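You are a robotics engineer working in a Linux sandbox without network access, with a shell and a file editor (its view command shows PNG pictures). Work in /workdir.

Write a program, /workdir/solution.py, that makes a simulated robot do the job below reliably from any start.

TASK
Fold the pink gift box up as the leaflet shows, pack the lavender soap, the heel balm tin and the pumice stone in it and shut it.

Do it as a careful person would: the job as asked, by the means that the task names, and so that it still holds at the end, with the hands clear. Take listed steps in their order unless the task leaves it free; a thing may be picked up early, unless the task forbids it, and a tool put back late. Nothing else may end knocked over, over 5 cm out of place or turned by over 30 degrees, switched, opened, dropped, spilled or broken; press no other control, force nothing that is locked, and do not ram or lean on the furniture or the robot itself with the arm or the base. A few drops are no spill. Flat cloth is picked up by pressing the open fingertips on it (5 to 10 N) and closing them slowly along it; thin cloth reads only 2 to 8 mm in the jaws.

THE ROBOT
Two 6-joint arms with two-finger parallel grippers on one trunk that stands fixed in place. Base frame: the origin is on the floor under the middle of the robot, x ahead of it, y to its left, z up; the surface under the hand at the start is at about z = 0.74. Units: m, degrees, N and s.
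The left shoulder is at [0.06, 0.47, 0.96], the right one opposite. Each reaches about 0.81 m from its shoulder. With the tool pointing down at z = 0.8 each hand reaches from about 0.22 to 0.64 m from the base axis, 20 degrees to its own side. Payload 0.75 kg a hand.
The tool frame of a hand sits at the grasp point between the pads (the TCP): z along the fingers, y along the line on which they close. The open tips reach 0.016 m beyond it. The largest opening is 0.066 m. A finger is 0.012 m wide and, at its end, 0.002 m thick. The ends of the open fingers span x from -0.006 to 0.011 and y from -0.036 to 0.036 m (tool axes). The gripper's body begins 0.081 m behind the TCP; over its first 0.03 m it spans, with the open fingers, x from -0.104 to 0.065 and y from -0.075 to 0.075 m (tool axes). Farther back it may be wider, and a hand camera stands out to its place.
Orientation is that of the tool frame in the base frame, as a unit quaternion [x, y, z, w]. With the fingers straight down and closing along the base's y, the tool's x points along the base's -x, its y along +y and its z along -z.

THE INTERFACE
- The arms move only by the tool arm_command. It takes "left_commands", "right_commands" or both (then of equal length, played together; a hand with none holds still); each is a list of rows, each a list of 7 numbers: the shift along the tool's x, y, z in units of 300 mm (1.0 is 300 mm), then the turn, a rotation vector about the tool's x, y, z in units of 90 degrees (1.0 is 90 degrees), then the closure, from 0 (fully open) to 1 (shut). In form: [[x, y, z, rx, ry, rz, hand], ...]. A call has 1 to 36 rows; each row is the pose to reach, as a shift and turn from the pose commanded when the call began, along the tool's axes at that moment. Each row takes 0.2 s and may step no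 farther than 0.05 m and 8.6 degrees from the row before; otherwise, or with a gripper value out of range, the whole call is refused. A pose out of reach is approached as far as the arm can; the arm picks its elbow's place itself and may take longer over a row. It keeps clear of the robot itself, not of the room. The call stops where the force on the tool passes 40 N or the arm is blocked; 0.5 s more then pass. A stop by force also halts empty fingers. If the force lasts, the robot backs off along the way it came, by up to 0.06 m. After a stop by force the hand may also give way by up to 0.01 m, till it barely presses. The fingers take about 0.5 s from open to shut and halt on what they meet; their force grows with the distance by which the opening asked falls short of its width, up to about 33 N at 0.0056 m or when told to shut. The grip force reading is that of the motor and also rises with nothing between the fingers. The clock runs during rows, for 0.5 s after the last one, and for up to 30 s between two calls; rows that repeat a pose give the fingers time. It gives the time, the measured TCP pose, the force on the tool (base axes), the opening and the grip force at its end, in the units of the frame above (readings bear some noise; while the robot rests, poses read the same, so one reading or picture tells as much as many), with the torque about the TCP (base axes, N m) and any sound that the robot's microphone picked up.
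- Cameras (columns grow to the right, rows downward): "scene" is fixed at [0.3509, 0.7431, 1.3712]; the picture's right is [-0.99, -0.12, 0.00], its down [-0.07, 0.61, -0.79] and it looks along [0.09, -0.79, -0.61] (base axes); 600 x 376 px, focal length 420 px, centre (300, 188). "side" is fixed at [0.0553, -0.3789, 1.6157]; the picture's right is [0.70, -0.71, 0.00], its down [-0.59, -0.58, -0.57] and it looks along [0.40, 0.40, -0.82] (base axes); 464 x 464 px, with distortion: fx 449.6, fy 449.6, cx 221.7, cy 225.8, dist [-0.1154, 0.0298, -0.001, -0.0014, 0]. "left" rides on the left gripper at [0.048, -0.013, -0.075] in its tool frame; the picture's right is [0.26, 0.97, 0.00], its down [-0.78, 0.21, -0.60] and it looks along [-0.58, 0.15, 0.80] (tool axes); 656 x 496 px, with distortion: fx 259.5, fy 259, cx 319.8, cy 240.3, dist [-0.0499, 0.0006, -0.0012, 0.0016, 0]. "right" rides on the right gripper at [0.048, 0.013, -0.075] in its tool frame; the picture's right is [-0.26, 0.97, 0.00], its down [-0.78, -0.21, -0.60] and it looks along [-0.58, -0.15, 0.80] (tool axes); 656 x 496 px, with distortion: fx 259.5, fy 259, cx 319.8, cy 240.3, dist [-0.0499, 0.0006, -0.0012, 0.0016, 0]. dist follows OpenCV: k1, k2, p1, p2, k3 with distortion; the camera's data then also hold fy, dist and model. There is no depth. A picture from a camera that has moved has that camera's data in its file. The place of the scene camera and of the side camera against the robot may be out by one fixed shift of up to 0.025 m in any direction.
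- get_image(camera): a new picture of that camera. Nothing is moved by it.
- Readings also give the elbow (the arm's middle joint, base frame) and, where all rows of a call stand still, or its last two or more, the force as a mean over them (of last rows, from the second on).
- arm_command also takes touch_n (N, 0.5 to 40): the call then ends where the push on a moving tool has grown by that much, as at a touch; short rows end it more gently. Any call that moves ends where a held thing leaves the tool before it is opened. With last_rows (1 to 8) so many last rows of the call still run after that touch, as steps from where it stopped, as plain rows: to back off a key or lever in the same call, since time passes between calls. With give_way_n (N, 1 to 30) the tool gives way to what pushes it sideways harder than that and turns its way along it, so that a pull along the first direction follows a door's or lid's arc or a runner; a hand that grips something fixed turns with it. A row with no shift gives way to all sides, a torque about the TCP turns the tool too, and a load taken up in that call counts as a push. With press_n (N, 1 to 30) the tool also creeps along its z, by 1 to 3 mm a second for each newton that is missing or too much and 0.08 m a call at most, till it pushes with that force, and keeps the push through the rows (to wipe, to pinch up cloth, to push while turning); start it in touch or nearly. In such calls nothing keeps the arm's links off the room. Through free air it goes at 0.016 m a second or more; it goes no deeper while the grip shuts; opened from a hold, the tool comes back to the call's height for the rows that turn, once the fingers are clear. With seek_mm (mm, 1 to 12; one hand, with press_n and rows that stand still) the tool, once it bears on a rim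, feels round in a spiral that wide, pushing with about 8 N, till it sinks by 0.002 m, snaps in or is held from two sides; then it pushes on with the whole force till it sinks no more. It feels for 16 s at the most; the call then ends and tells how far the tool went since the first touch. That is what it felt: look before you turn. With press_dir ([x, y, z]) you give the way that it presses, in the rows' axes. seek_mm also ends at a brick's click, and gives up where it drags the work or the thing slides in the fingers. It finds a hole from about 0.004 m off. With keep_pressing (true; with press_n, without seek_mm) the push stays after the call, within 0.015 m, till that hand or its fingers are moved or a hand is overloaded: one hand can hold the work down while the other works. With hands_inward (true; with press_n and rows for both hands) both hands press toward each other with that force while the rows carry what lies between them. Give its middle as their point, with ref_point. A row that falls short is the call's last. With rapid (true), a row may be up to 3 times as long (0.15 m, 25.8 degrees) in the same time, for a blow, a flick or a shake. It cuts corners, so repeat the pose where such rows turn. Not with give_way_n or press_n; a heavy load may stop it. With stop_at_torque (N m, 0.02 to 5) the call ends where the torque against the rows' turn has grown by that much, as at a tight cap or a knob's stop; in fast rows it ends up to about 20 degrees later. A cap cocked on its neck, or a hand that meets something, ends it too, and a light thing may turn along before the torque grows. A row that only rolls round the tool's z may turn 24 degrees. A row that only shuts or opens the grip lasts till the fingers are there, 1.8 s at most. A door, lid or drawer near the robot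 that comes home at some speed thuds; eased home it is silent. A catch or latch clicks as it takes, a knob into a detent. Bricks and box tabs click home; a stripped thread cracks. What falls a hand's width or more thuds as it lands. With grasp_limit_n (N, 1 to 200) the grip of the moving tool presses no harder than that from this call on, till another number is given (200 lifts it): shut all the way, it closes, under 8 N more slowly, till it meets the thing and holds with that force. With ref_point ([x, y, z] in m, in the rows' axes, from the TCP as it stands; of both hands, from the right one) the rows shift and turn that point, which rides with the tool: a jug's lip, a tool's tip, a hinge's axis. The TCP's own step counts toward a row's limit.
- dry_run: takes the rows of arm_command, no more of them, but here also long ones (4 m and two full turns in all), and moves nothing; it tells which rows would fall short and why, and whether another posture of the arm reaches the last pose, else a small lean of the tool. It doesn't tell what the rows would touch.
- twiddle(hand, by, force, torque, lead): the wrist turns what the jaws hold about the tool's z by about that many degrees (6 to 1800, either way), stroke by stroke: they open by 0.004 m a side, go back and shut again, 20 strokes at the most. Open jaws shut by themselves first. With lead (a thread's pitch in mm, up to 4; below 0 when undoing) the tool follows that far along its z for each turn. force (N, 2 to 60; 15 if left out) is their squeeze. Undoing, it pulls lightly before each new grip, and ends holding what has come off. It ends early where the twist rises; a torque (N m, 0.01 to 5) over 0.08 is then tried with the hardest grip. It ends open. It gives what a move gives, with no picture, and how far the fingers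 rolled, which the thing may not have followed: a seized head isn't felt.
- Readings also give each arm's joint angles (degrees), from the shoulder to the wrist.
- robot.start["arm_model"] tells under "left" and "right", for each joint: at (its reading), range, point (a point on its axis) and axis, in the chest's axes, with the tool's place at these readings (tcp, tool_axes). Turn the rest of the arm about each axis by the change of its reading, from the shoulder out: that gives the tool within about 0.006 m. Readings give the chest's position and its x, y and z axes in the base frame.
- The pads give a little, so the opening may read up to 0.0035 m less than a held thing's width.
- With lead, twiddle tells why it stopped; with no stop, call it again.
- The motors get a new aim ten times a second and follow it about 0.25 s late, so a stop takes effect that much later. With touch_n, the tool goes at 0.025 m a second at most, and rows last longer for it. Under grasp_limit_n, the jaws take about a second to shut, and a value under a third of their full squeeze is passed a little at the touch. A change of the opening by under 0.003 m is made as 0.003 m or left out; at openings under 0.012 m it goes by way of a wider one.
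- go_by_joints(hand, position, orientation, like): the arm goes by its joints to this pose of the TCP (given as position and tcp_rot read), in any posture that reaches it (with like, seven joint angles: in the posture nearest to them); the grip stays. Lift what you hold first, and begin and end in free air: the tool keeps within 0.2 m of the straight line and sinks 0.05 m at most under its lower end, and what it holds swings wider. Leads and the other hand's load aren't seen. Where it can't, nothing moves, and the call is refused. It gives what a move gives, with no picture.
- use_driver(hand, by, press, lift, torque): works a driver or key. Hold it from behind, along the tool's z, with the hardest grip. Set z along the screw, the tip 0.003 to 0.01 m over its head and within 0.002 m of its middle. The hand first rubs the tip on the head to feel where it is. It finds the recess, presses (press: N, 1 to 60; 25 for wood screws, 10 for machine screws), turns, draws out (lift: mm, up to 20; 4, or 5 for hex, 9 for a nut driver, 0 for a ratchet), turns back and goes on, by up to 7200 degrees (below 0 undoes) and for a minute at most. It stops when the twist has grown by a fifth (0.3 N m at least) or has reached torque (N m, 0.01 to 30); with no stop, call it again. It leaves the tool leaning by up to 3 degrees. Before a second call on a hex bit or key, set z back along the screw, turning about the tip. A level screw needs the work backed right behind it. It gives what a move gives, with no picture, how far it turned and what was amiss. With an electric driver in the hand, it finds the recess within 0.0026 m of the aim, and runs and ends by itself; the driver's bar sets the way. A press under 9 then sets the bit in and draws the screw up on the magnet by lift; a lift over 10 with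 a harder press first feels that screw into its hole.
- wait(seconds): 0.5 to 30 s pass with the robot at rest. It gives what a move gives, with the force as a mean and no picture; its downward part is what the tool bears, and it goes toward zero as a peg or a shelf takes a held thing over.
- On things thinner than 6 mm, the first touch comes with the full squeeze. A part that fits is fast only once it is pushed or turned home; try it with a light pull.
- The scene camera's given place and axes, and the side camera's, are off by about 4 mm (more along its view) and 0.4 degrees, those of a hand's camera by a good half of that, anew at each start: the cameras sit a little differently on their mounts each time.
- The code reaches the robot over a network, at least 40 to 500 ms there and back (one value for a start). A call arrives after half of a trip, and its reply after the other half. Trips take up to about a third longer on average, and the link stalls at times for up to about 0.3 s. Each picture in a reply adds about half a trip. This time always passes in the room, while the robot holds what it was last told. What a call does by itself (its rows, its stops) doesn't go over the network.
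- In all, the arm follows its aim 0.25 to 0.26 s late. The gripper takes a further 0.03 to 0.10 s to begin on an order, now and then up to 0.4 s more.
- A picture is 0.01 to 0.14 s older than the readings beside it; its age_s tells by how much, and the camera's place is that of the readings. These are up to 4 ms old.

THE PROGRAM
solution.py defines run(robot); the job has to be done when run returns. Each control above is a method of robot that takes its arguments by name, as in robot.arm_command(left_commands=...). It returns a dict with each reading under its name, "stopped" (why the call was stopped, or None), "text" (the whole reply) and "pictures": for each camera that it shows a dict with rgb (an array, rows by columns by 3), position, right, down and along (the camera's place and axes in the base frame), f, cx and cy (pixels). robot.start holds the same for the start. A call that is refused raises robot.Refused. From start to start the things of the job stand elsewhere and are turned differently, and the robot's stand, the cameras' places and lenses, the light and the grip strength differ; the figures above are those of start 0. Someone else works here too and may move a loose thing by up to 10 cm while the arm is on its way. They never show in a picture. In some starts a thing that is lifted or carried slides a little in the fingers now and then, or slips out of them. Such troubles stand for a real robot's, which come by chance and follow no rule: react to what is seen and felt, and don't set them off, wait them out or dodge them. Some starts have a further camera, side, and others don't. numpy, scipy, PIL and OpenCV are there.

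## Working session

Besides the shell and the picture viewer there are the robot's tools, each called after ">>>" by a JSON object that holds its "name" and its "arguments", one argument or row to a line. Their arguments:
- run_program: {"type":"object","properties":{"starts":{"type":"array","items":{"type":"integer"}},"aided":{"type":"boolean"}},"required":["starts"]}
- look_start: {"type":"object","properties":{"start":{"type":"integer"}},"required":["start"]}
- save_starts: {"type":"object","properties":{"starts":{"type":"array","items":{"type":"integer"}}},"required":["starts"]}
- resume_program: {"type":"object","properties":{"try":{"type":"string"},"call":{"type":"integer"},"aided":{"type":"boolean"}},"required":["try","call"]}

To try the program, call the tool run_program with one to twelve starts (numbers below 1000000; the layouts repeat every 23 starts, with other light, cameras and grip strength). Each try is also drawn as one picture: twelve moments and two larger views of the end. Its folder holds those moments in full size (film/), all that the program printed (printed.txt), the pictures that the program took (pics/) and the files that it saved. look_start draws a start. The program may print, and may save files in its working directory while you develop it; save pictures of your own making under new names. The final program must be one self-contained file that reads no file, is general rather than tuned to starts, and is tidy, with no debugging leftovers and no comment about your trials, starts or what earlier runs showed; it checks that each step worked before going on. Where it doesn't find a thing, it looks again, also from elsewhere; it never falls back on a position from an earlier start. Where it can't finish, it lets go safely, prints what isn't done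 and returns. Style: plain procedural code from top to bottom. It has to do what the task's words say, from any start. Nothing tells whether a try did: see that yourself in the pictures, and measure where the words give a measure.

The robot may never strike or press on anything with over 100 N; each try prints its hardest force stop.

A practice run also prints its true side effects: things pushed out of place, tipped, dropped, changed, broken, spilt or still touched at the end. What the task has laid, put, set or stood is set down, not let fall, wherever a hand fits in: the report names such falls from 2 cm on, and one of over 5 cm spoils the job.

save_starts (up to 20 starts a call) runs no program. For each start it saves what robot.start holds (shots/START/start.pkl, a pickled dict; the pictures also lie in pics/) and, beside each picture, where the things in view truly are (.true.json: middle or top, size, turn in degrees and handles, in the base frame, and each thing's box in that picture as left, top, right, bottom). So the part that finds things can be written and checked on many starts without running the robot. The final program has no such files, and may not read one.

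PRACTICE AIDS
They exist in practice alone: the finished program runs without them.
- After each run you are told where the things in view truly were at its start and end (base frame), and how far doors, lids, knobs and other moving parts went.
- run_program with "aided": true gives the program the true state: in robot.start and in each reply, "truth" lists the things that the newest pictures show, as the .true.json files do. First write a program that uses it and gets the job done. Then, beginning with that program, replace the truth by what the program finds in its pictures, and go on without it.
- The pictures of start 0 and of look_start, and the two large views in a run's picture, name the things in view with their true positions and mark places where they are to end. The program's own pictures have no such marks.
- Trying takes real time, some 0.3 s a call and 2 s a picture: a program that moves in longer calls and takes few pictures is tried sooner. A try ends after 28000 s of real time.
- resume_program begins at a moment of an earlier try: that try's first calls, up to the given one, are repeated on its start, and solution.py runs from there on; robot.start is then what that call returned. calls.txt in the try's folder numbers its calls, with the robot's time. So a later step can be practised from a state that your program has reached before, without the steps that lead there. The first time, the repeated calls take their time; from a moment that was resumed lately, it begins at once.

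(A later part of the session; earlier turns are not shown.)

>>> {"name": "run_program", "arguments": {
  "starts": [0,4,6,7,8,9,10,11,12,14,15,16],
  "aided": true
}}

```text
start 0: the program ran to its end; ended at 910 s after 500 calls; force stops 0; side effects: none; picture: runs/047_start0/film.png
truly, at the start (base frame, m): pink gift box middle [0.387, 0.055, 0.741], turned -22.0 degrees; lavender soap middle [0.637, -0.223, 0.752], turned -93.0 degrees; pink gift box inside top [0.388, 0.056, 0.743], turned -22.0 degrees; heel balm tin middle [0.539, -0.236, 0.752], turned -118.0 degrees; pumice stone middle [0.375, -0.272, 0.751], turned -98.0 degrees; pink gift box left side middle [0.279, 0.097, 0.741], turned to 0.0 degrees (shut 90.0, open 0.0); pink gift box back wall middle [0.424, 0.149, 0.741], turned to -0.0 degrees (shut 90.0, open 0.0); pink gift box left back ear middle [0.316, 0.19, 0.741], turned to 0.0 degrees (shut 90.0, open 0.0); pink gift box front wall middle [0.35, -0.039, 0.741], turned to -0.0 degrees (shut 90.0, open 0.0); pink gift box left front ear middle [0.242, 0.002, 0.741], turned to -0.0 degrees (shut 90.0, open 0.0); pink gift box wall top middle [0.34, -0.064, 0.741], turned to -0.0 degrees (shut 90.0, open 0.0); pink gift box right side middle [0.495, 0.012, 0.741], turned to 0.0 degrees (shut 90.0, open 0.0); pink gift box inner wall middle [0.33, -0.089, 0.741], turned to 0.0 degrees (shut 90.0, open 0.0); pink gift box right back ear middle [0.531, 0.106, 0.741], turned to 0.0 degrees (shut 90.0, open 0.0); pink gift box lid middle [0.459, 0.237, 0.741], turned to 0.0 degrees (shut 90.0, open 0.0); pink gift box right front ear middle [0.457, -0.083, 0.741], turned to -0.0 degrees (shut 90.0, open 0.0)
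truly, at the end (base frame, m): pink gift box middle [0.374, -0.028, 0.741], turned 0.0 degrees; lavender soap middle [0.371, 0.001, 0.755], turned 2.0 degrees; pink gift box inside top [0.374, -0.026, 0.743], turned 0.0 degrees; heel balm tin middle [0.327, -0.053, 0.755], turned -118.0 degrees; pumice stone middle [0.412, -0.054, 0.754], turned 0.0 degrees; pink gift box wall top middle [0.375, -0.101, 0.789], turned to 91.3 degrees (shut 90.0, open 0.0); pink gift box front wall middle [0.375, -0.105, 0.766], turned to 89.4 degrees (shut 90.0, open 0.0); pink gift box inner wall middle [0.375, -0.097, 0.766], turned to 87.8 degrees (shut 90.0, open 0.0); pink gift box lid flap middle [0.375, -0.093, 0.764], turned to 84.9 degrees (shut 90.0, open 0.0); pink gift box right front ear middle [0.437, -0.101, 0.766], turned to 89.6 degrees (shut 90.0, open 0.0); pink gift box left front ear middle [0.312, -0.101, 0.766], turned to 89.6 degrees (shut 90.0, open 0.0); pink gift box lid middle [0.374, -0.021, 0.787], turned to 94.7 degrees (shut 90.0, open 0.0); pink gift box right lid wing middle [0.459, -0.023, 0.768], turned to 96.8 degrees (shut 90.0, open 0.0); pink gift box back wall middle [0.374, 0.05, 0.766], turned to 87.5 degrees (shut 90.0, open 0.0); pink gift box right side middle [0.466, -0.027, 0.766], turned to 89.7 degrees (shut 90.0, open 0.0); pink gift box left lid wing middle [0.288, -0.023, 0.768], turned to 90.8 degrees (shut 90.0, open 0.0)
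truly, parts that move: pink gift box left side turns from 90 (shut) to 0 (open) degrees: 0 at the start, 0 to 146.5 on the way, 89.7 at the end; pink gift box back wall turns from 90 (shut) to 0 (open) degrees: -0 at the start, -2.6 to 90.5 on the way, 87.5 at the end; pink gift box left back ear turns from 90 (shut) to 0 (open) degrees: 0 at the start, -27.9 to 147.9 on the way, 90 at the end; pink gift box front wall turns from 90 (shut) to 0 (open) degrees: -0 at the start, -2.3 to 90.9 on the way, 89.4 at the end; pink gift box left front ear turns from 90 (shut) to 0 (open) degrees: -0 at the start, -27.9 to 148.5 on the way, 89.6 at the end; pink gift box wall top turns from 90 (shut) to 0 (open) degrees: -0 at the start, -0 to 98 on the way, 91.3 at the end; pink gift box right side turns from 90 (shut) to 0 (open) degrees: 0 at the start, 0 to 144.7 on the way, 89.7 at the end; pink gift box inner wall turns from 90 (shut) to 0 (open) degrees: 0 at the start, 0 to 107.8 on the way, 87.8 at the end
The box is folded, packed and shut.

start 4: the program ran to its end; ended at 979 s after 501 calls; force stops 0; side effects: none; picture: runs/047_start4/film.png
truly, at the start (base frame, m): pink gift box middle [0.399, -0.016, 0.741], turned -34.0 degrees; lavender soap middle [0.517, -0.238, 0.752], turned -80.0 degrees; pink gift box inside top [0.4, -0.014, 0.743], turned -34.0 degrees; heel balm tin middle [0.441, -0.274, 0.752], turned -69.0 degrees; pumice stone middle [0.301, -0.301, 0.751], turned -128.0 degrees; pink gift box left side middle [0.303, 0.048, 0.741], turned to 0.0 degrees (shut 90.0, open 0.0); pink gift box left front ear middle [0.246, -0.037, 0.741], turned to -0.0 degrees (shut 90.0, open 0.0); pink gift box left back ear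 middle [0.358, 0.132, 0.741], turned to 0.0 degrees (shut 90.0, open 0.0); pink gift box front wall middle [0.343, -0.1, 0.741], turned to -0.0 degrees (shut 90.0, open 0.0); pink gift box wall top middle [0.328, -0.123, 0.741], turned to -0.0 degrees (shut 90.0, open 0.0); pink gift box inner wall middle [0.313, -0.145, 0.741], turned to 0.0 degrees (shut 90.0, open 0.0); pink gift box back wall middle [0.455, 0.068, 0.741], turned to -0.0 degrees (shut 90.0, open 0.0); pink gift box left lid wing middle [0.422, 0.209, 0.741], turned to 0.0 degrees (shut 90.0, open 0.0); pink gift box right side middle [0.495, -0.08, 0.741], turned to 0.0 degrees (shut 90.0, open 0.0); pink gift box right front ear middle [0.439, -0.165, 0.741], turned to -0.0 degrees (shut 90.0, open 0.0); pink gift box lid middle [0.508, 0.148, 0.741], turned to 0.0 degrees (shut 90.0, open 0.0)
truly, at the end (base frame, m): pink gift box middle [0.385, -0.037, 0.741], turned 0.0 degrees; lavender soap middle [0.517, -0.238, 0.752], turned -80.0 degrees; pink gift box inside top [0.385, -0.035, 0.743], turned 0.0 degrees; heel balm tin middle [0.337, -0.056, 0.755], turned -71.0 degrees; pumice stone middle [0.27, -0.376, 0.751], turned -130.0 degrees; pink gift box lid flap middle [0.386, 0.224, 0.819], turned to 67.2 degrees (shut 90.0, open 0.0); pink gift box wall top middle [0.385, -0.11, 0.789], turned to 94.8 degrees (shut 90.0, open 0.0); pink gift box right lid wing middle [0.471, 0.151, 0.796], turned to 96.0 degrees (shut 90.0, open 0.0); pink gift box lid middle [0.386, 0.154, 0.778], turned to -0.7 degrees (shut 90.0, open 0.0); pink gift box left lid wing middle [0.299, 0.152, 0.796], turned to 91.2 degrees (shut 90.0, open 0.0); pink gift box front wall middle [0.385, -0.113, 0.766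], turned to 89.4 degrees (shut 90.0, open 0.0); pink gift box inner wall middle [0.385, -0.106, 0.765], turned to 84.4 degrees (shut 90.0, open 0.0); pink gift box right front ear middle [0.447, -0.11, 0.765], turned to 89.6 degrees (shut 90.0, open 0.0); pink gift box left front ear middle [0.322, -0.11, 0.766], turned to 89.6 degrees (shut 90.0, open 0.0); pink gift box right side middle [0.476, -0.037, 0.766], turned to 90.1 degrees (shut 90.0, open 0.0); pink gift box left side middle [0.293, -0.036, 0.766], turned to 89.8 degrees (shut 90.0, open 0.0)
truly, parts that move: pink gift box left side turns from 90 (shut) to 0 (open) degrees: 0 at the start, 0 to 145.3 on the way, 89.8 at the end; pink gift box left front ear turns from 90 (shut) to 0 (open) degrees: -0 at the start, -25.6 to 147.8 on the way, 89.6 at the end; pink gift box left back ear turns from 90 (shut) to 0 (open) degrees: 0 at the start, -25.6 to 148.2 on the way, 85.4 at the end; pink gift box front wall turns from 90 (shut) to 0 (open) degrees: -0 at the start, -2.5 to 91 on the way, 89.4 at the end; pink gift box wall top turns from 90 (shut) to 0 (open) degrees: -0 at the start, -0.2 to 98.9 on the way, 94.8 at the end; pink gift box inner wall turns from 90 (shut) to 0 (open) degrees: 0 at the start, -0.1 to 105.5 on the way, 84.4 at the end; pink gift box back wall turns from 90 (shut) to 0 (open) degrees: -0 at the start, -1.4 to 24.6 on the way, 18.1 at the end; pink gift box left lid wing turns from 90 (shut) to 0 (open) degrees: 0 at the start, 0 to 154.7 on the way, 91.2 at the end
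packing the pumice stone: the pumice stone is out of reach
packing the pumice stone: the pumice stone is out of reach
packing the pumice stone: the pumice stone is out of reach
packing the pumice stone: the pumice stone is out of reach
packing the pumice stone: the pumice stone is out of reach
Stopped at: packing the pumice stone. Not done: packing the gifts, shutting the box

start 6: the program ran to its end; ended at 1006 s after 525 calls; force stops 0; side effects: none; picture: runs/047_start6/film.png
truly, at the start (base frame, m): pink gift box middle [0.462, -0.007, 0.741], turned 1.0 degrees; lavender soap middle [0.606, -0.235, 0.752], turned -60.0 degrees; pink gift box inside top [0.462, -0.005, 0.743], turned 1.0 degrees; heel balm tin middle [0.452, -0.24, 0.752], turned -107.0 degrees; pumice stone middle [0.298, -0.241, 0.751], turned -73.0 degrees; pink gift box left side middle [0.346, -0.008, 0.741], turned to 0.0 degrees (shut 90.0, open 0.0); pink gift box left back ear middle [0.345, 0.092, 0.741], turned to 0.0 degrees (shut 90.0, open 0.0); pink gift box back wall middle [0.46, 0.094, 0.741], turned to -0.0 degrees (shut 90.0, open 0.0); pink gift box left front ear middle [0.347, -0.11, 0.741], turned to -0.0 degrees (shut 90.0, open 0.0); pink gift box left lid wing middle [0.354, 0.191, 0.741], turned to 0.0 degrees (shut 90.0, open 0.0); pink gift box lid middle [0.459, 0.19, 0.741], turned to 0.0 degrees (shut 90.0, open 0.0); pink gift box front wall middle [0.463, -0.107, 0.741], turned to -0.0 degrees (shut 90.0, open 0.0); pink gift box wall top middle [0.463, -0.135, 0.741], turned to -0.0 degrees (shut 90.0, open 0.0); pink gift box right side middle [0.577, -0.005, 0.741], turned to 0.0 degrees (shut 90.0, open 0.0); pink gift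 box inner wall middle [0.463, -0.162, 0.741], turned to 0.0 degrees (shut 90.0, open 0.0); pink gift box right back ear middle [0.576, 0.095, 0.741], turned to 0.0 degrees (shut 90.0, open 0.0)
truly, at the end (base frame, m): pink gift box middle [0.383, -0.025, 0.741], turned 2.0 degrees; lavender soap middle [0.381, 0.005, 0.755], turned 2.0 degrees; pink gift box inside top [0.383, -0.024, 0.743], turned 2.0 degrees; heel balm tin middle [0.336, -0.049, 0.755], turned -105.0 degrees; pumice stone middle [0.423, -0.048, 0.754], turned 2.0 degrees; pink gift box wall top middle [0.385, -0.099, 0.79], turned to 84.9 degrees (shut 90.0, open 0.0); pink gift box front wall middle [0.385, -0.102, 0.766], turned to 89.4 degrees (shut 90.0, open 0.0); pink gift box inner wall middle [0.385, -0.095, 0.766], turned to 94.2 degrees (shut 90.0, open 0.0); pink gift box lid flap middle [0.385, -0.09, 0.764], turned to 84.8 degrees (shut 90.0, open 0.0); pink gift box right front ear middle [0.448, -0.097, 0.766], turned to 89.6 degrees (shut 90.0, open 0.0); pink gift box left front ear middle [0.323, -0.1, 0.766], turned to 89.6 degrees (shut 90.0, open 0.0); pink gift box lid middle [0.383, -0.018, 0.786], turned to 94.9 degrees (shut 90.0, open 0.0); pink gift box back wall middle [0.381, 0.052, 0.766], turned to 87.6 degrees (shut 90.0, open 0.0); pink gift box right lid wing middle [0.467, -0.018, 0.768], turned to 99.8 degrees (shut 90.0, open 0.0); pink gift box right side middle [0.475, -0.023, 0.766], turned to 89.7 degrees (shut 90.0, open 0.0); pink gift box left lid wing middle [0.298, -0.023, 0.768], turned to 95.0 degrees (shut 90.0, open 0.0)
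truly, parts that move: pink gift box left side turns from 90 (shut) to 0 (open) degrees: 0 at the start, 0 to 147.9 on the way, 89.7 at the end; pink gift box left back ear turns from 90 (shut) to 0 (open) degrees: 0 at the start, -33 to 148.3 on the way, 90 at the end; pink gift box back wall turns from 90 (shut) to 0 (open) degrees: -0 at the start, -2.4 to 90.5 on the way, 87.6 at the end; pink gift box left front ear turns from 90 (shut) to 0 (open) degrees: -0 at the start, -33.1 to 147.9 on the way, 89.6 at the end; pink gift box left lid wing turns from 90 (shut) to 0 (open) degrees: 0 at the start, 0 to 159.1 on the way, 95 at the end; pink gift box lid turns from 90 (shut) to 0 (open) degrees: 0 at the start, -0.9 to 95.1 on the way, 94.9 at the end; pink gift box front wall turns from 90 (shut) to 0 (open) degrees: -0 at the start, -1.1 to 90.6 on the way, 89.4 at the end; pink gift box wall top turns from 90 (shut) to 0 (open) degrees: -0 at the start, -0.2 to 97.7 on the way, 84.9 at the end
The box is folded, packed and shut.

start 7: the program ran to its end; ended at 1211 s after 609 calls; force stops 4, the hardest at 42 N; side effects: none; picture: runs/047_start7/film.png
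truly, at the start (base frame, m): pink gift box middle [0.394, 0.012, 0.741], turned 8.0 degrees; lavender soap middle [0.531, -0.369, 0.752], turned -59.0 degrees; pink gift box inside top [0.394, 0.014, 0.743], turned 8.0 degrees; heel balm tin middle [0.338, -0.222, 0.752], turned -80.0 degrees; pumice stone middle [0.458, -0.264, 0.751], turned -67.0 degrees; pink gift box left side middle [0.28, -0.003, 0.741], turned to 0.0 degrees (shut 90.0, open 0.0); pink gift box left back ear middle [0.267, 0.096, 0.741], turned to 0.0 degrees (shut 90.0, open 0.0); pink gift box left front ear middle [0.293, -0.104, 0.741], turned to -0.0 degrees (shut 90.0, open 0.0); pink gift box back wall middle [0.381, 0.112, 0.741], turned to -0.0 degrees (shut 90.0, open 0.0); pink gift box front wall middle [0.408, -0.088, 0.741], turned to -0.0 degrees (shut 90.0, open 0.0); pink gift box left lid wing middle [0.264, 0.196, 0.741], turned to 0.0 degrees (shut 90.0, open 0.0); pink gift box wall top middle [0.411, -0.115, 0.741], turned to -0.0 degrees (shut 90.0, open 0.0); pink gift box lid middle [0.369, 0.207, 0.741], turned to 0.0 degrees (shut 90.0, open 0.0); pink gift box inner wall middle [0.415, -0.141, 0.741], turned to 0.0 degrees (shut 90.0, open 0.0); pink gift box right side middle [0.509, 0.027, 0.741], turned to 0.0 degrees (shut 90.0, open 0.0); pink gift box right back ear middle [0.496, 0.127, 0.741], turned to 0.0 degrees (shut 90.0, open 0.0)
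truly, at the end (base frame, m): pink gift box middle [0.38, -0.02, 0.741], turned 2.0 degrees; lavender soap middle [0.377, 0.008, 0.755], turned 1.0 degrees; pink gift box inside top [0.38, -0.018, 0.743], turned 2.0 degrees; heel balm tin middle [0.336, -0.047, 0.755], turned -79.0 degrees; pumice stone middle [0.421, -0.047, 0.754], turned 3.0 degrees; pink gift box lid flap middle [0.382, -0.083, 0.808], turned to 89.1 degrees (shut 90.0, open 0.0); pink gift box wall top middle [0.382, -0.093, 0.789], turned to 92.7 degrees (shut 90.0, open 0.0); pink gift box front wall middle [0.382, -0.096, 0.766], turned to 89.4 degrees (shut 90.0, open 0.0); pink gift box inner wall middle [0.382, -0.089, 0.766], turned to 86.4 degrees (shut 90.0, open 0.0); pink gift box left front ear middle [0.32, -0.095, 0.766], turned to 89.6 degrees (shut 90.0, open 0.0); pink gift box right front ear middle [0.444, -0.091, 0.766], turned to 89.6 degrees (shut 90.0, open 0.0); pink gift box lid middle [0.38, -0.009, 0.808], turned to 78.9 degrees (shut 90.0, open 0.0); pink gift box back wall middle [0.378, 0.059, 0.766], turned to 85.9 degrees (shut 90.0, open 0.0); pink gift box left lid wing middle [0.293, -0.019, 0.791], turned to 89.9 degrees (shut 90.0, open 0.0); pink gift box right lid wing middle [0.466, -0.014, 0.791], turned to 91.3 degrees (shut 90.0, open 0.0); pink gift box right back ear middle [0.443, 0.056, 0.766], turned to 89.3 degrees (shut 90.0, open 0.0)
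truly, parts that move: pink gift box left side turns from 90 (shut) to 0 (open) degrees: 0 at the start, 0 to 148.6 on the way, 89.8 at the end; pink gift box left back ear turns from 90 (shut) to 0 (open) degrees: 0 at the start, -36 to 148.6 on the way, 89.3 at the end; pink gift box left front ear turns from 90 (shut) to 0 (open) degrees: -0 at the start, -36 to 147.9 on the way, 89.6 at the end; pink gift box back wall turns from 90 (shut) to 0 (open) degrees: -0 at the start, -1.2 to 90.5 on the way, 85.9 at the end; pink gift box front wall turns from 90 (shut) to 0 (open) degrees: -0 at the start, -2 to 90.8 on the way, 89.4 at the end; pink gift box left lid wing turns from 90 (shut) to 0 (open) degrees: 0 at the start, 0 to 154.6 on the way, 89.9 at the end; pink gift box wall top turns from 90 (shut) to 0 (open) degrees: -0 at the start, -0.2 to 98.9 on the way, 92.7 at the end; pink gift box lid turns from 90 (shut) to 0 (open) degrees: 0 at the start, -1.5 to 79.1 on the way, 78.9 at the end
starting the crease of the front wall: stopped in row 6 (left hand): the held thing left the tool; the commanded pose is now the measured one
shutting the lid: the flap does not go in
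shutting the lid: stopped in row 1 (right hand): the force on the tool passed its limit at 42 N (the readings are from after the stop); the commanded pose is now the measured one
shutting the lid: stopped in row 1 (right hand): the force on the tool passed its limit at 40 N (the readings are from after the stop); the commanded pose is now the measured one
shutting the lid: stopped in row 1 (right hand): the force on the tool passed its limit at 40 N (the readings are from after the stop); the commanded pose is now the measured one
shutting the lid: stopped in row 1 (right hand): the force on the tool passed its limit at 40 N (the readings are from after the stop); the commanded pose is now the measured one
Stopped at: shutting the lid. Not done: shutting the box

start 8: the program ran to its end; ended at 1132 s after 584 calls; force stops 0; side effects: none; picture: runs/047_start8/film.png
truly, at the start (base frame, m): pink gift box middle [0.356, -0.052, 0.741], turned 14.0 degrees; lavender soap middle [0.522, -0.252, 0.752], turned -96.0 degrees; pink gift box inside top [0.356, -0.05, 0.743], turned 14.0 degrees; heel balm tin middle [0.436, -0.294, 0.752], turned -84.0 degrees; pumice stone middle [0.364, -0.29, 0.751], turned -90.0 degrees; pink gift box left side middle [0.244, -0.08, 0.741], turned to 0.0 degrees (shut 90.0, open 0.0); pink gift box left back ear middle [0.22, 0.017, 0.741], turned to 0.0 degrees (shut 90.0, open 0.0); pink gift box back wall middle [0.332, 0.046, 0.741], turned to -0.0 degrees (shut 90.0, open 0.0); pink gift box left front ear middle [0.269, -0.179, 0.741], turned to -0.0 degrees (shut 90.0, open 0.0); pink gift box left lid wing middle [0.205, 0.116, 0.741], turned to 0.0 degrees (shut 90.0, open 0.0); pink gift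 box front wall middle [0.38, -0.15, 0.741], turned to -0.0 degrees (shut 90.0, open 0.0); pink gift box lid middle [0.308, 0.138, 0.741], turned to -0.0 degrees (shut 90.0, open 0.0); pink gift box wall top middle [0.387, -0.176, 0.741], turned to -0.0 degrees (shut 90.0, open 0.0); pink gift box right side middle [0.468, -0.024, 0.741], turned to 0.0 degrees (shut 90.0, open 0.0); pink gift box right back ear middle [0.444, 0.073, 0.741], turned to 0.0 degrees (shut 90.0, open 0.0); pink gift box inner wall middle [0.394, -0.202, 0.741], turned to -0.0 degrees (shut 90.0, open 0.0)
truly, at the end (base frame, m): pink gift box middle [0.391, -0.004, 0.741], turned 1.0 degrees; lavender soap middle [0.381, 0.024, 0.755], turned 0.0 degrees; pink gift box inside top [0.391, -0.002, 0.743], turned 1.0 degrees; heel balm tin middle [0.339, -0.032, 0.755], turned -79.0 degrees; pumice stone middle [0.43, -0.03, 0.754], turned 3.0 degrees; pink gift box lid flap middle [0.392, -0.067, 0.808], turned to 89.1 degrees (shut 90.0, open 0.0); pink gift box wall top middle [0.392, -0.077, 0.789], turned to 93.8 degrees (shut 90.0, open 0.0); pink gift box front wall middle [0.392, -0.081, 0.766], turned to 89.4 degrees (shut 90.0, open 0.0); pink gift box inner wall middle [0.392, -0.074, 0.765], turned to 85.3 degrees (shut 90.0, open 0.0); pink gift box left front ear middle [0.33, -0.078, 0.766], turned to 89.6 degrees (shut 90.0, open 0.0); pink gift box right front ear middle [0.455, -0.076, 0.765], turned to 89.6 degrees (shut 90.0, open 0.0); pink gift box lid middle [0.391, 0.007, 0.808], turned to 78.9 degrees (shut 90.0, open 0.0); pink gift box back wall middle [0.389, 0.075, 0.766], turned to 85.9 degrees (shut 90.0, open 0.0); pink gift box left back ear middle [0.325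, 0.068, 0.766], turned to 89.3 degrees (shut 90.0, open 0.0); pink gift box right back ear middle [0.454, 0.071, 0.765], turned to 89.3 degrees (shut 90.0, open 0.0); pink gift box left lid wing middle [0.305, -0.002, 0.791], turned to 92.6 degrees (shut 90.0, open 0.0)
truly, parts that move: pink gift box left side turns from 90 (shut) to 0 (open) degrees: 0 at the start, 0 to 146.6 on the way, 89.6 at the end; pink gift box left back ear turns from 90 (shut) to 0 (open) degrees: 0 at the start, -27.9 to 147.8 on the way, 89.3 at the end; pink gift box back wall turns from 90 (shut) to 0 (open) degrees: -0 at the start, -0.1 to 90.5 on the way, 85.9 at the end; pink gift box left front ear turns from 90 (shut) to 0 (open) degrees: -0 at the start, -27.9 to 147.8 on the way, 89.6 at the end; pink gift box left lid wing turns from 90 (shut) to 0 (open) degrees: 0 at the start, 0 to 159.4 on the way, 92.6 at the end; pink gift box front wall turns from 90 (shut) to 0 (open) degrees: -0 at the start, -2.3 to 90.8 on the way, 89.4 at the end; pink gift box lid turns from 90 (shut) to 0 (open) degrees: -0 at the start, -1.5 to 79.1 on the way, 78.9 at the end; pink gift box wall top turns from 90 (shut) to 0 (open) degrees: -0 at the start, -0.2 to 98.2 on the way, 93.8 at the end
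shutting the lid: the flap does not go in
Looking again: the box is not seen clearly
shutting the lid: the fingers missed the card
shutting the lid: the fingers missed the card
shutting the lid: the fingers missed the card
shutting the lid: the fingers missed the card
Stopped at: shutting the lid. Not done: shutting the box

start 9: the program ran to its end; ended at 959 s after 519 calls; force stops 0; side effects: none; picture: runs/047_start9/film.png
truly, at the start (base frame, m): pink gift box middle [0.389, -0.012, 0.741], turned -17.0 degrees; lavender soap middle [0.631, -0.236, 0.752], turned -55.0 degrees; pink gift box inside top [0.389, -0.011, 0.743], turned -17.0 degrees; heel balm tin middle [0.511, -0.264, 0.752], turned -66.0 degrees; pumice stone middle [0.349, -0.249, 0.751], turned -113.0 degrees; pink gift box back wall middle [0.417, 0.084, 0.741], turned to -0.0 degrees (shut 90.0, open 0.0); pink gift box left back ear middle [0.307, 0.117, 0.741], turned to 0.0 degrees (shut 90.0, open 0.0); pink gift box left side middle [0.278, 0.02, 0.741], turned to 0.0 degrees (shut 90.0, open 0.0); pink gift box lid middle [0.445, 0.176, 0.741], turned to 0.0 degrees (shut 90.0, open 0.0); pink gift box left lid wing middle [0.345, 0.209, 0.741], turned to 0.0 degrees (shut 90.0, open 0.0); pink gift box front wall middle [0.36, -0.109, 0.741], turned to -0.0 degrees (shut 90.0, open 0.0); pink gift box left front ear middle [0.249, -0.078, 0.741], turned to -0.0 degrees (shut 90.0, open 0.0); pink gift box right back ear middle [0.528, 0.051, 0.741], turned to 0.0 degrees (shut 90.0, open 0.0); pink gift box right side middle [0.5, -0.045, 0.741], turned to 0.0 degrees (shut 90.0, open 0.0); pink gift box wall top middle [0.352, -0.135, 0.741],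 turned to -0.0 degrees (shut 90.0, open 0.0); pink gift box inner wall middle [0.345, -0.161, 0.741], turned to 0.0 degrees (shut 90.0, open 0.0)
truly, at the end (base frame, m): pink gift box middle [0.385, -0.03, 0.741], turned 1.0 degrees; lavender soap middle [0.381, -0.002, 0.755], turned 0.0 degrees; pink gift box inside top [0.385, -0.028, 0.743], turned 1.0 degrees; heel balm tin middle [0.339, -0.054, 0.755], turned -70.0 degrees; pumice stone middle [0.426, -0.054, 0.754], turned 5.0 degrees; pink gift box wall top middle [0.387, -0.103, 0.789], turned to 92.0 degrees (shut 90.0, open 0.0); pink gift box front wall middle [0.387, -0.106, 0.766], turned to 89.4 degrees (shut 90.0, open 0.0); pink gift box inner wall middle [0.386, -0.099, 0.766], turned to 87.2 degrees (shut 90.0, open 0.0); pink gift box lid flap middle [0.386, -0.095, 0.767], turned to 86.1 degrees (shut 90.0, open 0.0); pink gift box left front ear middle [0.324, -0.105, 0.766], turned to 89.6 degrees (shut 90.0, open 0.0); pink gift box right front ear middle [0.449, -0.101, 0.766], turned to 89.6 degrees (shut 90.0, open 0.0); pink gift box lid middle [0.385, -0.023, 0.788], turned to 93.6 degrees (shut 90.0, open 0.0); pink gift box back wall middle [0.383, 0.048, 0.766], turned to 87.4 degrees (shut 90.0, open 0.0); pink gift box left lid wing middle [0.298, -0.027, 0.77], turned to 91.8 degrees (shut 90.0, open 0.0); pink gift box left side middle [0.293, -0.032, 0.766], turned to 89.6 degrees (shut 90.0, open 0.0); pink gift box right side middle [0.476, -0.027, 0.766], turned to 89.6 degrees (shut 90.0, open 0.0)
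truly, parts that move: pink gift box back wall turns from 90 (shut) to 0 (open) degrees: -0 at the start, -2.3 to 90.5 on the way, 87.4 at the end; pink gift box left back ear turns from 90 (shut) to 0 (open) degrees: 0 at the start, -21.1 to 148 on the way, 90 at the end; pink gift box left side turns from 90 (shut) to 0 (open) degrees: 0 at the start, 0 to 143.7 on the way, 89.6 at the end; pink gift box lid turns from 90 (shut) to 0 (open) degrees: 0 at the start, -1.4 to 93.6 on the way, 93.6 at the end; pink gift box left lid wing turns from 90 (shut) to 0 (open) degrees: 0 at the start, 0 to 156.5 on the way, 91.8 at the end; pink gift box front wall turns from 90 (shut) to 0 (open) degrees: -0 at the start, -2.3 to 90.7 on the way, 89.4 at the end; pink gift box left front ear turns from 90 (shut) to 0 (open) degrees: -0 at the start, -21.1 to 148.1 on the way, 89.6 at the end; pink gift box right back ear turns from 90 (shut) to 0 (open) degrees: 0 at the start, -25.7 to 146.2 on the way, 90 at the end
The box is folded, packed and shut.

start 10: the program ran to its end; ended at 881 s after 484 calls; force stops 0; side effects: none; picture: runs/047_start10/film.png
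truly, at the start (base frame, m): pink gift box middle [0.429, -0.029, 0.741], turned 13.0 degrees; lavender soap middle [0.584, -0.234, 0.752], turned -113.0 degrees; pink gift box inside top [0.429, -0.027, 0.743], turned 13.0 degrees; heel balm tin middle [0.494, -0.282, 0.752], turned -65.0 degrees; pumice stone middle [0.357, -0.305, 0.751], turned -113.0 degrees; pink gift box left front ear middle [0.34, -0.155, 0.741], turned to -0.0 degrees (shut 90.0, open 0.0); pink gift box inner wall middle [0.465, -0.18, 0.741], turned to 0.0 degrees (shut 90.0, open 0.0); pink gift box back wall middle [0.406, 0.069, 0.741], turned to -0.0 degrees (shut 90.0, open 0.0); pink gift box left back ear middle [0.294, 0.042, 0.741], turned to 0.0 degrees (shut 90.0, open 0.0); pink gift box wall top middle [0.459, -0.154, 0.741], turned to -0.0 degrees (shut 90.0, open 0.0); pink gift box left side middle [0.317, -0.055, 0.741], turned to 0.0 degrees (shut 90.0, open 0.0); pink gift box left lid wing middle [0.281, 0.141, 0.741], turned to 0.0 degrees (shut 90.0, open 0.0); pink gift box lid middle [0.385, 0.162, 0.741], turned to 0.0 degrees (shut 90.0, open 0.0); pink gift box front wall middle [0.452, -0.127, 0.741], turned to -0.0 degrees (shut 90.0, open 0.0); pink gift box right back ear middle [0.519, 0.095, 0.741], turned to 0.0 degrees (shut 90.0, open 0.0); pink gift box right lid wing middle [0.487, 0.189, 0.741], turned to 0.0 degrees (shut 90.0, open 0.0)
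truly, at the end (base frame, m): pink gift box middle [0.381, -0.027, 0.741], turned 1.0 degrees; lavender soap middle [0.379, 0.004, 0.755], turned 2.0 degrees; pink gift box inside top [0.381, -0.026, 0.743], turned 1.0 degrees; heel balm tin middle [0.333, -0.049, 0.755], turned -64.0 degrees; pumice stone middle [0.423, -0.05, 0.754], turned 0.0 degrees; pink gift box wall top middle [0.382, -0.101, 0.789], turned to 90.7 degrees (shut 90.0, open 0.0); pink gift box front wall middle [0.382, -0.104, 0.766], turned to 89.4 degrees (shut 90.0, open 0.0); pink gift box inner wall middle [0.382, -0.097, 0.766], turned to 88.4 degrees (shut 90.0, open 0.0); pink gift box lid flap middle [0.382, -0.092, 0.767], turned to 85.9 degrees (shut 90.0, open 0.0); pink gift box right front ear middle [0.444, -0.1, 0.766], turned to 89.6 degrees (shut 90.0, open 0.0); pink gift box left front ear middle [0.319, -0.102, 0.766], turned to 89.6 degrees (shut 90.0, open 0.0); pink gift box lid middle [0.381, -0.02, 0.788], turned to 93.7 degrees (shut 90.0, open 0.0); pink gift box back wall middle [0.38, 0.05, 0.766], turned to 87.4 degrees (shut 90.0, open 0.0); pink gift box right lid wing middle [0.467, -0.022, 0.77], turned to 93.7 degrees (shut 90.0, open 0.0); pink gift box right side middle [0.472, -0.026, 0.766], turned to 89.6 degrees (shut 90.0, open 0.0); pink gift box left lid wing middle [0.294, -0.024, 0.77], turned to 90.8 degrees (shut 90.0, open 0.0)
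truly, parts that move: pink gift box left front ear turns from 90 (shut) to 0 (open) degrees: -0 at the start, -29.4 to 148 on the way, 89.6 at the end; pink gift box inner wall turns from 90 (shut) to 0 (open) degrees: 0 at the start, 0 to 103.9 on the way, 88.4 at the end; pink gift box back wall turns from 90 (shut) to 0 (open) degrees: -0 at the start, -0.2 to 90.5 on the way, 87.4 at the end; pink gift box left back ear turns from 90 (shut) to 0 (open) degrees: 0 at the start, -29.4 to 148.3 on the way, 90 at the end; pink gift box wall top turns from 90 (shut) to 0 (open) degrees: -0 at the start, -0.2 to 98.5 on the way, 90.7 at the end; pink gift box left side turns from 90 (shut) to 0 (open) degrees: 0 at the start, 0 to 147.1 on the way, 89.6 at the end; pink gift box left lid wing turns from 90 (shut) to 0 (open) degrees: 0 at the start, 0 to 154.9 on the way, 90.8 at the end; pink gift box lid turns from 90 (shut) to 0 (open) degrees: 0 at the start, -1.7 to 93.7 on the way, 93.7 at the end
The box is folded, packed and shut.

start 11: the program ran to its end; ended at 920 s after 511 calls; force stops 0; side effects: none; picture: runs/047_start11/film.png
truly, at the start (base frame, m): pink gift box middle [0.374, -0.004, 0.741], turned 9.0 degrees; lavender soap middle [0.553, -0.231, 0.752], turned -61.0 degrees; pink gift box inside top [0.373, -0.002, 0.743], turned 9.0 degrees; heel balm tin middle [0.437, -0.299, 0.752], turned -70.0 degrees; pumice stone middle [0.34, -0.331, 0.751], turned -85.0 degrees; pink gift box back wall middle [0.358, 0.095, 0.741], turned to -0.0 degrees (shut 90.0, open 0.0); pink gift box left side middle [0.259, -0.023, 0.741], turned to 0.0 degrees (shut 90.0, open 0.0); pink gift box left back ear middle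 [0.244, 0.076, 0.741], turned to 0.0 degrees (shut 90.0, open 0.0); pink gift box front wall middle [0.39, -0.104, 0.741], turned to -0.0 degrees (shut 90.0, open 0.0); pink gift box right side middle [0.488, 0.014, 0.741], turned to 0.0 degrees (shut 90.0, open 0.0); pink gift box right back ear middle [0.472, 0.113, 0.741], turned to 0.0 degrees (shut 90.0, open 0.0); pink gift box lid middle [0.342, 0.19, 0.741], turned to 0.0 degrees (shut 90.0, open 0.0); pink gift box wall top middle [0.394, -0.131, 0.741], turned to -0.0 degrees (shut 90.0, open 0.0); pink gift box left front ear middle [0.276, -0.124, 0.741], turned to -0.0 degrees (shut 90.0, open 0.0); pink gift box left lid wing middle [0.238, 0.176, 0.741], turned to 0.0 degrees (shut 90.0, open 0.0); pink gift box inner wall middle [0.398, -0.157, 0.741], turned to 0.0 degrees (shut 90.0, open 0.0)
truly, at the end (base frame, m): pink gift box middle [0.377, -0.021, 0.741], turned 2.0 degrees; lavender soap middle [0.371, 0.008, 0.755], turned 2.0 degrees; pink gift box inside top [0.377, -0.02, 0.743], turned 2.0 degrees; heel balm tin middle [0.33, -0.045, 0.755], turned -70.0 degrees; pumice stone middle [0.42, -0.045, 0.754], turned 1.0 degrees; pink gift box wall top middle [0.379, -0.095, 0.79], turned to 88.3 degrees (shut 90.0, open 0.0); pink gift box front wall middle [0.379, -0.098, 0.766], turned to 89.4 degrees (shut 90.0, open 0.0); pink gift box inner wall middle [0.379, -0.091, 0.766], turned to 90.9 degrees (shut 90.0, open 0.0); pink gift box lid flap middle [0.379, -0.087, 0.765], turned to 85.3 degrees (shut 90.0, open 0.0); pink gift box right front ear middle [0.441, -0.093, 0.766], turned to 89.6 degrees (shut 90.0, open 0.0); pink gift box left front ear middle [0.316, -0.097, 0.766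], turned to 89.6 degrees (shut 90.0, open 0.0); pink gift box lid middle [0.377, -0.014, 0.787], turned to 94.4 degrees (shut 90.0, open 0.0); pink gift box back wall middle [0.374, 0.056, 0.766], turned to 87.5 degrees (shut 90.0, open 0.0); pink gift box right back ear middle [0.439, 0.054, 0.766], turned to 89.4 degrees (shut 90.0, open 0.0); pink gift box right lid wing middle [0.462, -0.014, 0.769], turned to 95.1 degrees (shut 90.0, open 0.0); pink gift box right side middle [0.468, -0.019, 0.766], turned to 89.7 degrees (shut 90.0, open 0.0)
truly, parts that move: pink gift box back wall turns from 90 (shut) to 0 (open) degrees: -0 at the start, -1.8 to 90.5 on the way, 87.5 at the end; pink gift box left side turns from 90 (shut) to 0 (open) degrees: 0 at the start, 0 to 146.5 on the way, 89.7 at the end; pink gift box left back ear turns from 90 (shut) to 0 (open) degrees: 0 at the start, -27.9 to 148.4 on the way, 90 at the end; pink gift box front wall turns from 90 (shut) to 0 (open) degrees: -0 at the start, -1.5 to 91.2 on the way, 89.4 at the end; pink gift box right side turns from 90 (shut) to 0 (open) degrees: 0 at the start, 0 to 141.8 on the way, 89.7 at the end; pink gift box right back ear turns from 90 (shut) to 0 (open) degrees: 0 at the start, -15.1 to 147.1 on the way, 89.4 at the end; pink gift box lid turns from 90 (shut) to 0 (open) degrees: 0 at the start, -0.9 to 94.4 on the way, 94.4 at the end; pink gift box wall top turns from 90 (shut) to 0 (open) degrees: -0 at the start, -0.3 to 98.8 on the way, 88.3 at the end
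The box is folded, packed and shut.

start 12: the program ran to its end; ended at 1008 s after 527 calls; force stops 0; side effects: none; picture: runs/047_start12/film.png
truly, at the start (base frame, m): pink gift box middle [0.405, -0.033, 0.741], turned 9.0 degrees; lavender soap middle [0.536, -0.32, 0.752], turned -67.0 degrees; pink gift box inside top [0.404, -0.032, 0.743], turned 9.0 degrees; heel balm tin middle [0.437, -0.275, 0.752], turned -92.0 degrees; pumice stone middle [0.358, -0.294, 0.751], turned -109.0 degrees; pink gift box back wall middle [0.389, 0.066, 0.741], turned to -0.0 degrees (shut 90.0, open 0.0); pink gift box left back ear middle [0.275, 0.048, 0.741], turned to 0.0 degrees (shut 90.0, open 0.0); pink gift box left side middle [0.29, -0.051, 0.741], turned to 0.0 degrees (shut 90.0, open 0.0); pink gift box lid middle [0.374, 0.161, 0.741], turned to 0.0 degrees (shut 90.0, open 0.0); pink gift box left lid wing middle [0.27, 0.147, 0.741], turned to 0.0 degrees (shut 90.0, open 0.0); pink gift box right back ear middle [0.503, 0.083, 0.741], turned to 0.0 degrees (shut 90.0, open 0.0); pink gift box right side middle [0.519, -0.015, 0.741], turned to 0.0 degrees (shut 90.0, open 0.0); pink gift box front wall middle [0.42, -0.133, 0.741], turned to -0.0 degrees (shut 90.0, open 0.0); pink gift box inner wall middle [0.429, -0.187, 0.741], turned to 0.0 degrees (shut 90.0, open 0.0); pink gift box left front ear middle [0.306, -0.152, 0.741], turned to -0.0 degrees (shut 90.0, open 0.0); pink gift box right lid wing middle [0.478, 0.18, 0.741], turned to 0.0 degrees (shut 90.0, open 0.0)
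truly, at the end (base frame, m): pink gift box middle [0.375, -0.029, 0.741], turned 0.0 degrees; lavender soap middle [0.374, 0.004, 0.755], turned -1.0 degrees; pink gift box inside top [0.375, -0.027, 0.743], turned 0.0 degrees; heel balm tin middle [0.326, -0.05, 0.755], turned -91.0 degrees; pumice stone middle [0.418, -0.05, 0.754], turned -1.0 degrees; pink gift box wall top middle [0.375, -0.103, 0.789], turned to 90.9 degrees (shut 90.0, open 0.0); pink gift box front wall middle [0.375, -0.106, 0.766], turned to 89.4 degrees (shut 90.0, open 0.0); pink gift box lid flap middle [0.375, -0.094, 0.769], turned to 86.8 degrees (shut 90.0, open 0.0); pink gift box inner wall middle [0.375, -0.099, 0.766], turned to 88.2 degrees (shut 90.0, open 0.0); pink gift box right front ear middle [0.437, -0.103, 0.766], turned to 89.6 degrees (shut 90.0, open 0.0); pink gift box left front ear middle [0.312, -0.102, 0.766], turned to 89.6 degrees (shut 90.0, open 0.0); pink gift box lid middle [0.375, -0.022, 0.789], turned to 92.8 degrees (shut 90.0, open 0.0); pink gift box right lid wing middle [0.461, -0.025, 0.771], turned to 91.8 degrees (shut 90.0, open 0.0); pink gift box back wall middle [0.375, 0.049, 0.766], turned to 87.4 degrees (shut 90.0, open 0.0); pink gift box right side middle [0.467, -0.029, 0.766], turned to 89.9 degrees (shut 90.0, open 0.0); pink gift box left lid wing middle [0.289, -0.025, 0.771], turned to 94.0 degrees (shut 90.0, open 0.0)
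truly, parts that move: pink gift box back wall turns from 90 (shut) to 0 (open) degrees: -0 at the start, -1.4 to 90.5 on the way, 87.4 at the end; pink gift box left back ear turns from 90 (shut) to 0 (open) degrees: 0 at the start, -27.9 to 147.8 on the way, 90 at the end; pink gift box left side turns from 90 (shut) to 0 (open) degrees: 0 at the start, 0 to 146.7 on the way, 89.7 at the end; pink gift box lid turns from 90 (shut) to 0 (open) degrees: 0 at the start, -1.8 to 92.8 on the way, 92.8 at the end; pink gift box left lid wing turns from 90 (shut) to 0 (open) degrees: 0 at the start, 0 to 158.6 on the way, 94 at the end; pink gift box right back ear turns from 90 (shut) to 0 (open) degrees: 0 at the start, -18.4 to 147.3 on the way, 90 at the end; pink gift box right side turns from 90 (shut) to 0 (open) degrees: 0 at the start, 0 to 142.8 on the way, 89.9 at the end; pink gift box front wall turns from 90 (shut) to 0 (open) degrees: -0 at the start, -1.8 to 91 on the way, 89.4 at the end
The box is folded, packed and shut.

start 14: the program ran to its end; ended at 1185 s after 536 calls; force stops 0; side effects: none; picture: runs/047_start14/film.png
truly, at the start (base frame, m): pink gift box middle [0.39, -0.014, 0.741], turned 3.0 degrees; lavender soap middle [0.563, -0.291, 0.752], turned -104.0 degrees; pink gift box inside top [0.39, -0.013, 0.743], turned 3.0 degrees; heel balm tin middle [0.486, -0.278, 0.752], turned -87.0 degrees; pumice stone middle [0.404, -0.253, 0.751], turned -79.0 degrees; pink gift box left side middle [0.275, -0.021, 0.741], turned to 0.0 degrees (shut 90.0, open 0.0); pink gift box back wall middle [0.385, 0.086, 0.741], turned to -0.0 degrees (shut 90.0, open 0.0); pink gift box left back ear middle [0.269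, 0.079, 0.741], turned to 0.0 degrees (shut 90.0, open 0.0); pink gift box front wall middle [0.396, -0.115, 0.741], turned to -0.0 degrees (shut 90.0, open 0.0); pink gift box left front ear middle [0.281, -0.123, 0.741], turned to -0.0 degrees (shut 90.0, open 0.0); pink gift box wall top middle [0.398, -0.142, 0.741], turned to -0.0 degrees (shut 90.0, open 0.0); pink gift box right side middle [0.506, -0.008, 0.741], turned to 0.0 degrees (shut 90.0, open 0.0); pink gift box right back ear middle [0.5, 0.092, 0.741], turned to 0.0 degrees (shut 90.0, open 0.0); pink gift box lid middle [0.379, 0.182, 0.741], turned to 0.0 degrees (shut 90.0, open 0.0); pink gift box inner wall middle [0.399, -0.169, 0.741], turned to 0.0 degrees (shut 90.0, open 0.0); pink gift box left lid wing middle [0.274, 0.179, 0.741], turned to 0.0 degrees (shut 90.0, open 0.0)
truly, at the end (base frame, m): pink gift box middle [0.375, -0.027, 0.741], turned 0.0 degrees; lavender soap middle [0.374, 0.005, 0.755], turned 0.0 degrees; pink gift box inside top [0.375, -0.025, 0.743], turned 0.0 degrees; heel balm tin middle [0.326, -0.05, 0.755], turned -86.0 degrees; pumice stone middle [0.416, -0.05, 0.754], turned 3.0 degrees; pink gift box wall top middle [0.375, -0.1, 0.79], turned to 90.2 degrees (shut 90.0, open 0.0); pink gift box front wall middle [0.375, -0.104, 0.766], turned to 89.4 degrees (shut 90.0, open 0.0); pink gift box lid flap middle [0.375, -0.092, 0.77], turned to 87.0 degrees (shut 90.0, open 0.0); pink gift box inner wall middle [0.375, -0.097, 0.766], turned to 89.0 degrees (shut 90.0, open 0.0); pink gift box right front ear middle [0.437, -0.1, 0.765], turned to 89.6 degrees (shut 90.0, open 0.0); pink gift box left front ear middle [0.313, -0.1, 0.766], turned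 to 89.6 degrees (shut 90.0, open 0.0); pink gift box lid middle [0.375, -0.02, 0.79], turned to 92.6 degrees (shut 90.0, open 0.0); pink gift box right lid wing middle [0.459, -0.023, 0.771], turned to 98.9 degrees (shut 90.0, open 0.0); pink gift box back wall middle [0.375, 0.051, 0.766], turned to 87.4 degrees (shut 90.0, open 0.0); pink gift box right side middle [0.467, -0.027, 0.766], turned to 90.2 degrees (shut 90.0, open 0.0); pink gift box left lid wing middle [0.287, -0.023, 0.771], turned to 87.8 degrees (shut 90.0, open 0.0)
truly, parts that move: pink gift box left side turns from 90 (shut) to 0 (open) degrees: 0 at the start, 0 to 145.1 on the way, 89.6 at the end; pink gift box back wall turns from 90 (shut) to 0 (open) degrees: -0 at the start, -0.1 to 90.5 on the way, 87.4 at the end; pink gift box left back ear turns from 90 (shut) to 0 (open) degrees: 0 at the start, -24.9 to 147.7 on the way, 90 at the end; pink gift box front wall turns from 90 (shut) to 0 (open) degrees: -0 at the start, -2.3 to 90.9 on the way, 89.4 at the end; pink gift box left front ear turns from 90 (shut) to 0 (open) degrees: -0 at the start, -25 to 147.9 on the way, 89.6 at the end; pink gift box wall top turns from 90 (shut) to 0 (open) degrees: -0 at the start, -0.2 to 98.1 on the way, 90.2 at the end; pink gift box right side turns from 90 (shut) to 0 (open) degrees: 0 at the start, 0 to 144.5 on the way, 90.2 at the end; pink gift box right back ear turns from 90 (shut) to 0 (open) degrees: 0 at the start, -23.2 to 147 on the way, 90 at the end
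starting the crease of the near side: stopped in row 7 (right hand): the held thing left the tool; the commanded pose is now the measured one
The box is folded, packed and shut.

start 15: the program ran to its end; ended at 1310 s after 700 calls; force stops 0; side effects: none; picture: runs/047_start15/film.png
truly, at the start (base frame, m): pink gift box middle [0.4, -0.044, 0.741], turned -11.0 degrees; lavender soap middle [0.518, -0.23, 0.752], turned -58.0 degrees; pink gift box inside top [0.4, -0.043, 0.743], turned -11.0 degrees; heel balm tin middle [0.436, -0.279, 0.752], turned -95.0 degrees; pumice stone middle [0.356, -0.284, 0.751], turned -80.0 degrees; pink gift box left side middle [0.286, -0.023, 0.741], turned to 0.0 degrees (shut 90.0, open 0.0); pink gift box left back ear middle [0.305, 0.075, 0.741], turned to 0.0 degrees (shut 90.0, open 0.0); pink gift box left front ear middle [0.268, -0.124, 0.741], turned to -0.0 degrees (shut 90.0, open 0.0); pink gift box back wall middle [0.419, 0.055, 0.741], turned to -0.0 degrees (shut 90.0, open 0.0); pink gift box front wall middle [0.382, -0.143, 0.741], turned to -0.0 degrees (shut 90.0, open 0.0); pink gift box wall top middle [0.377, -0.17, 0.741], turned to -0.0 degrees (shut 90.0, open 0.0); pink gift box left lid wing middle [0.333, 0.171, 0.741], turned to 0.0 degrees (shut 90.0, open 0.0); pink gift box inner wall middle [0.372, -0.197, 0.741], turned to 0.0 degrees (shut 90.0, open 0.0); pink gift box lid middle [0.436, 0.149, 0.741], turned to 0.0 degrees (shut 90.0, open 0.0); pink gift box right side middle [0.514, -0.065, 0.741], turned to 0.0 degrees (shut 90.0, open 0.0); pink gift box right back ear middle [0.532, 0.033, 0.741], turned to 0.0 degrees (shut 90.0, open 0.0)
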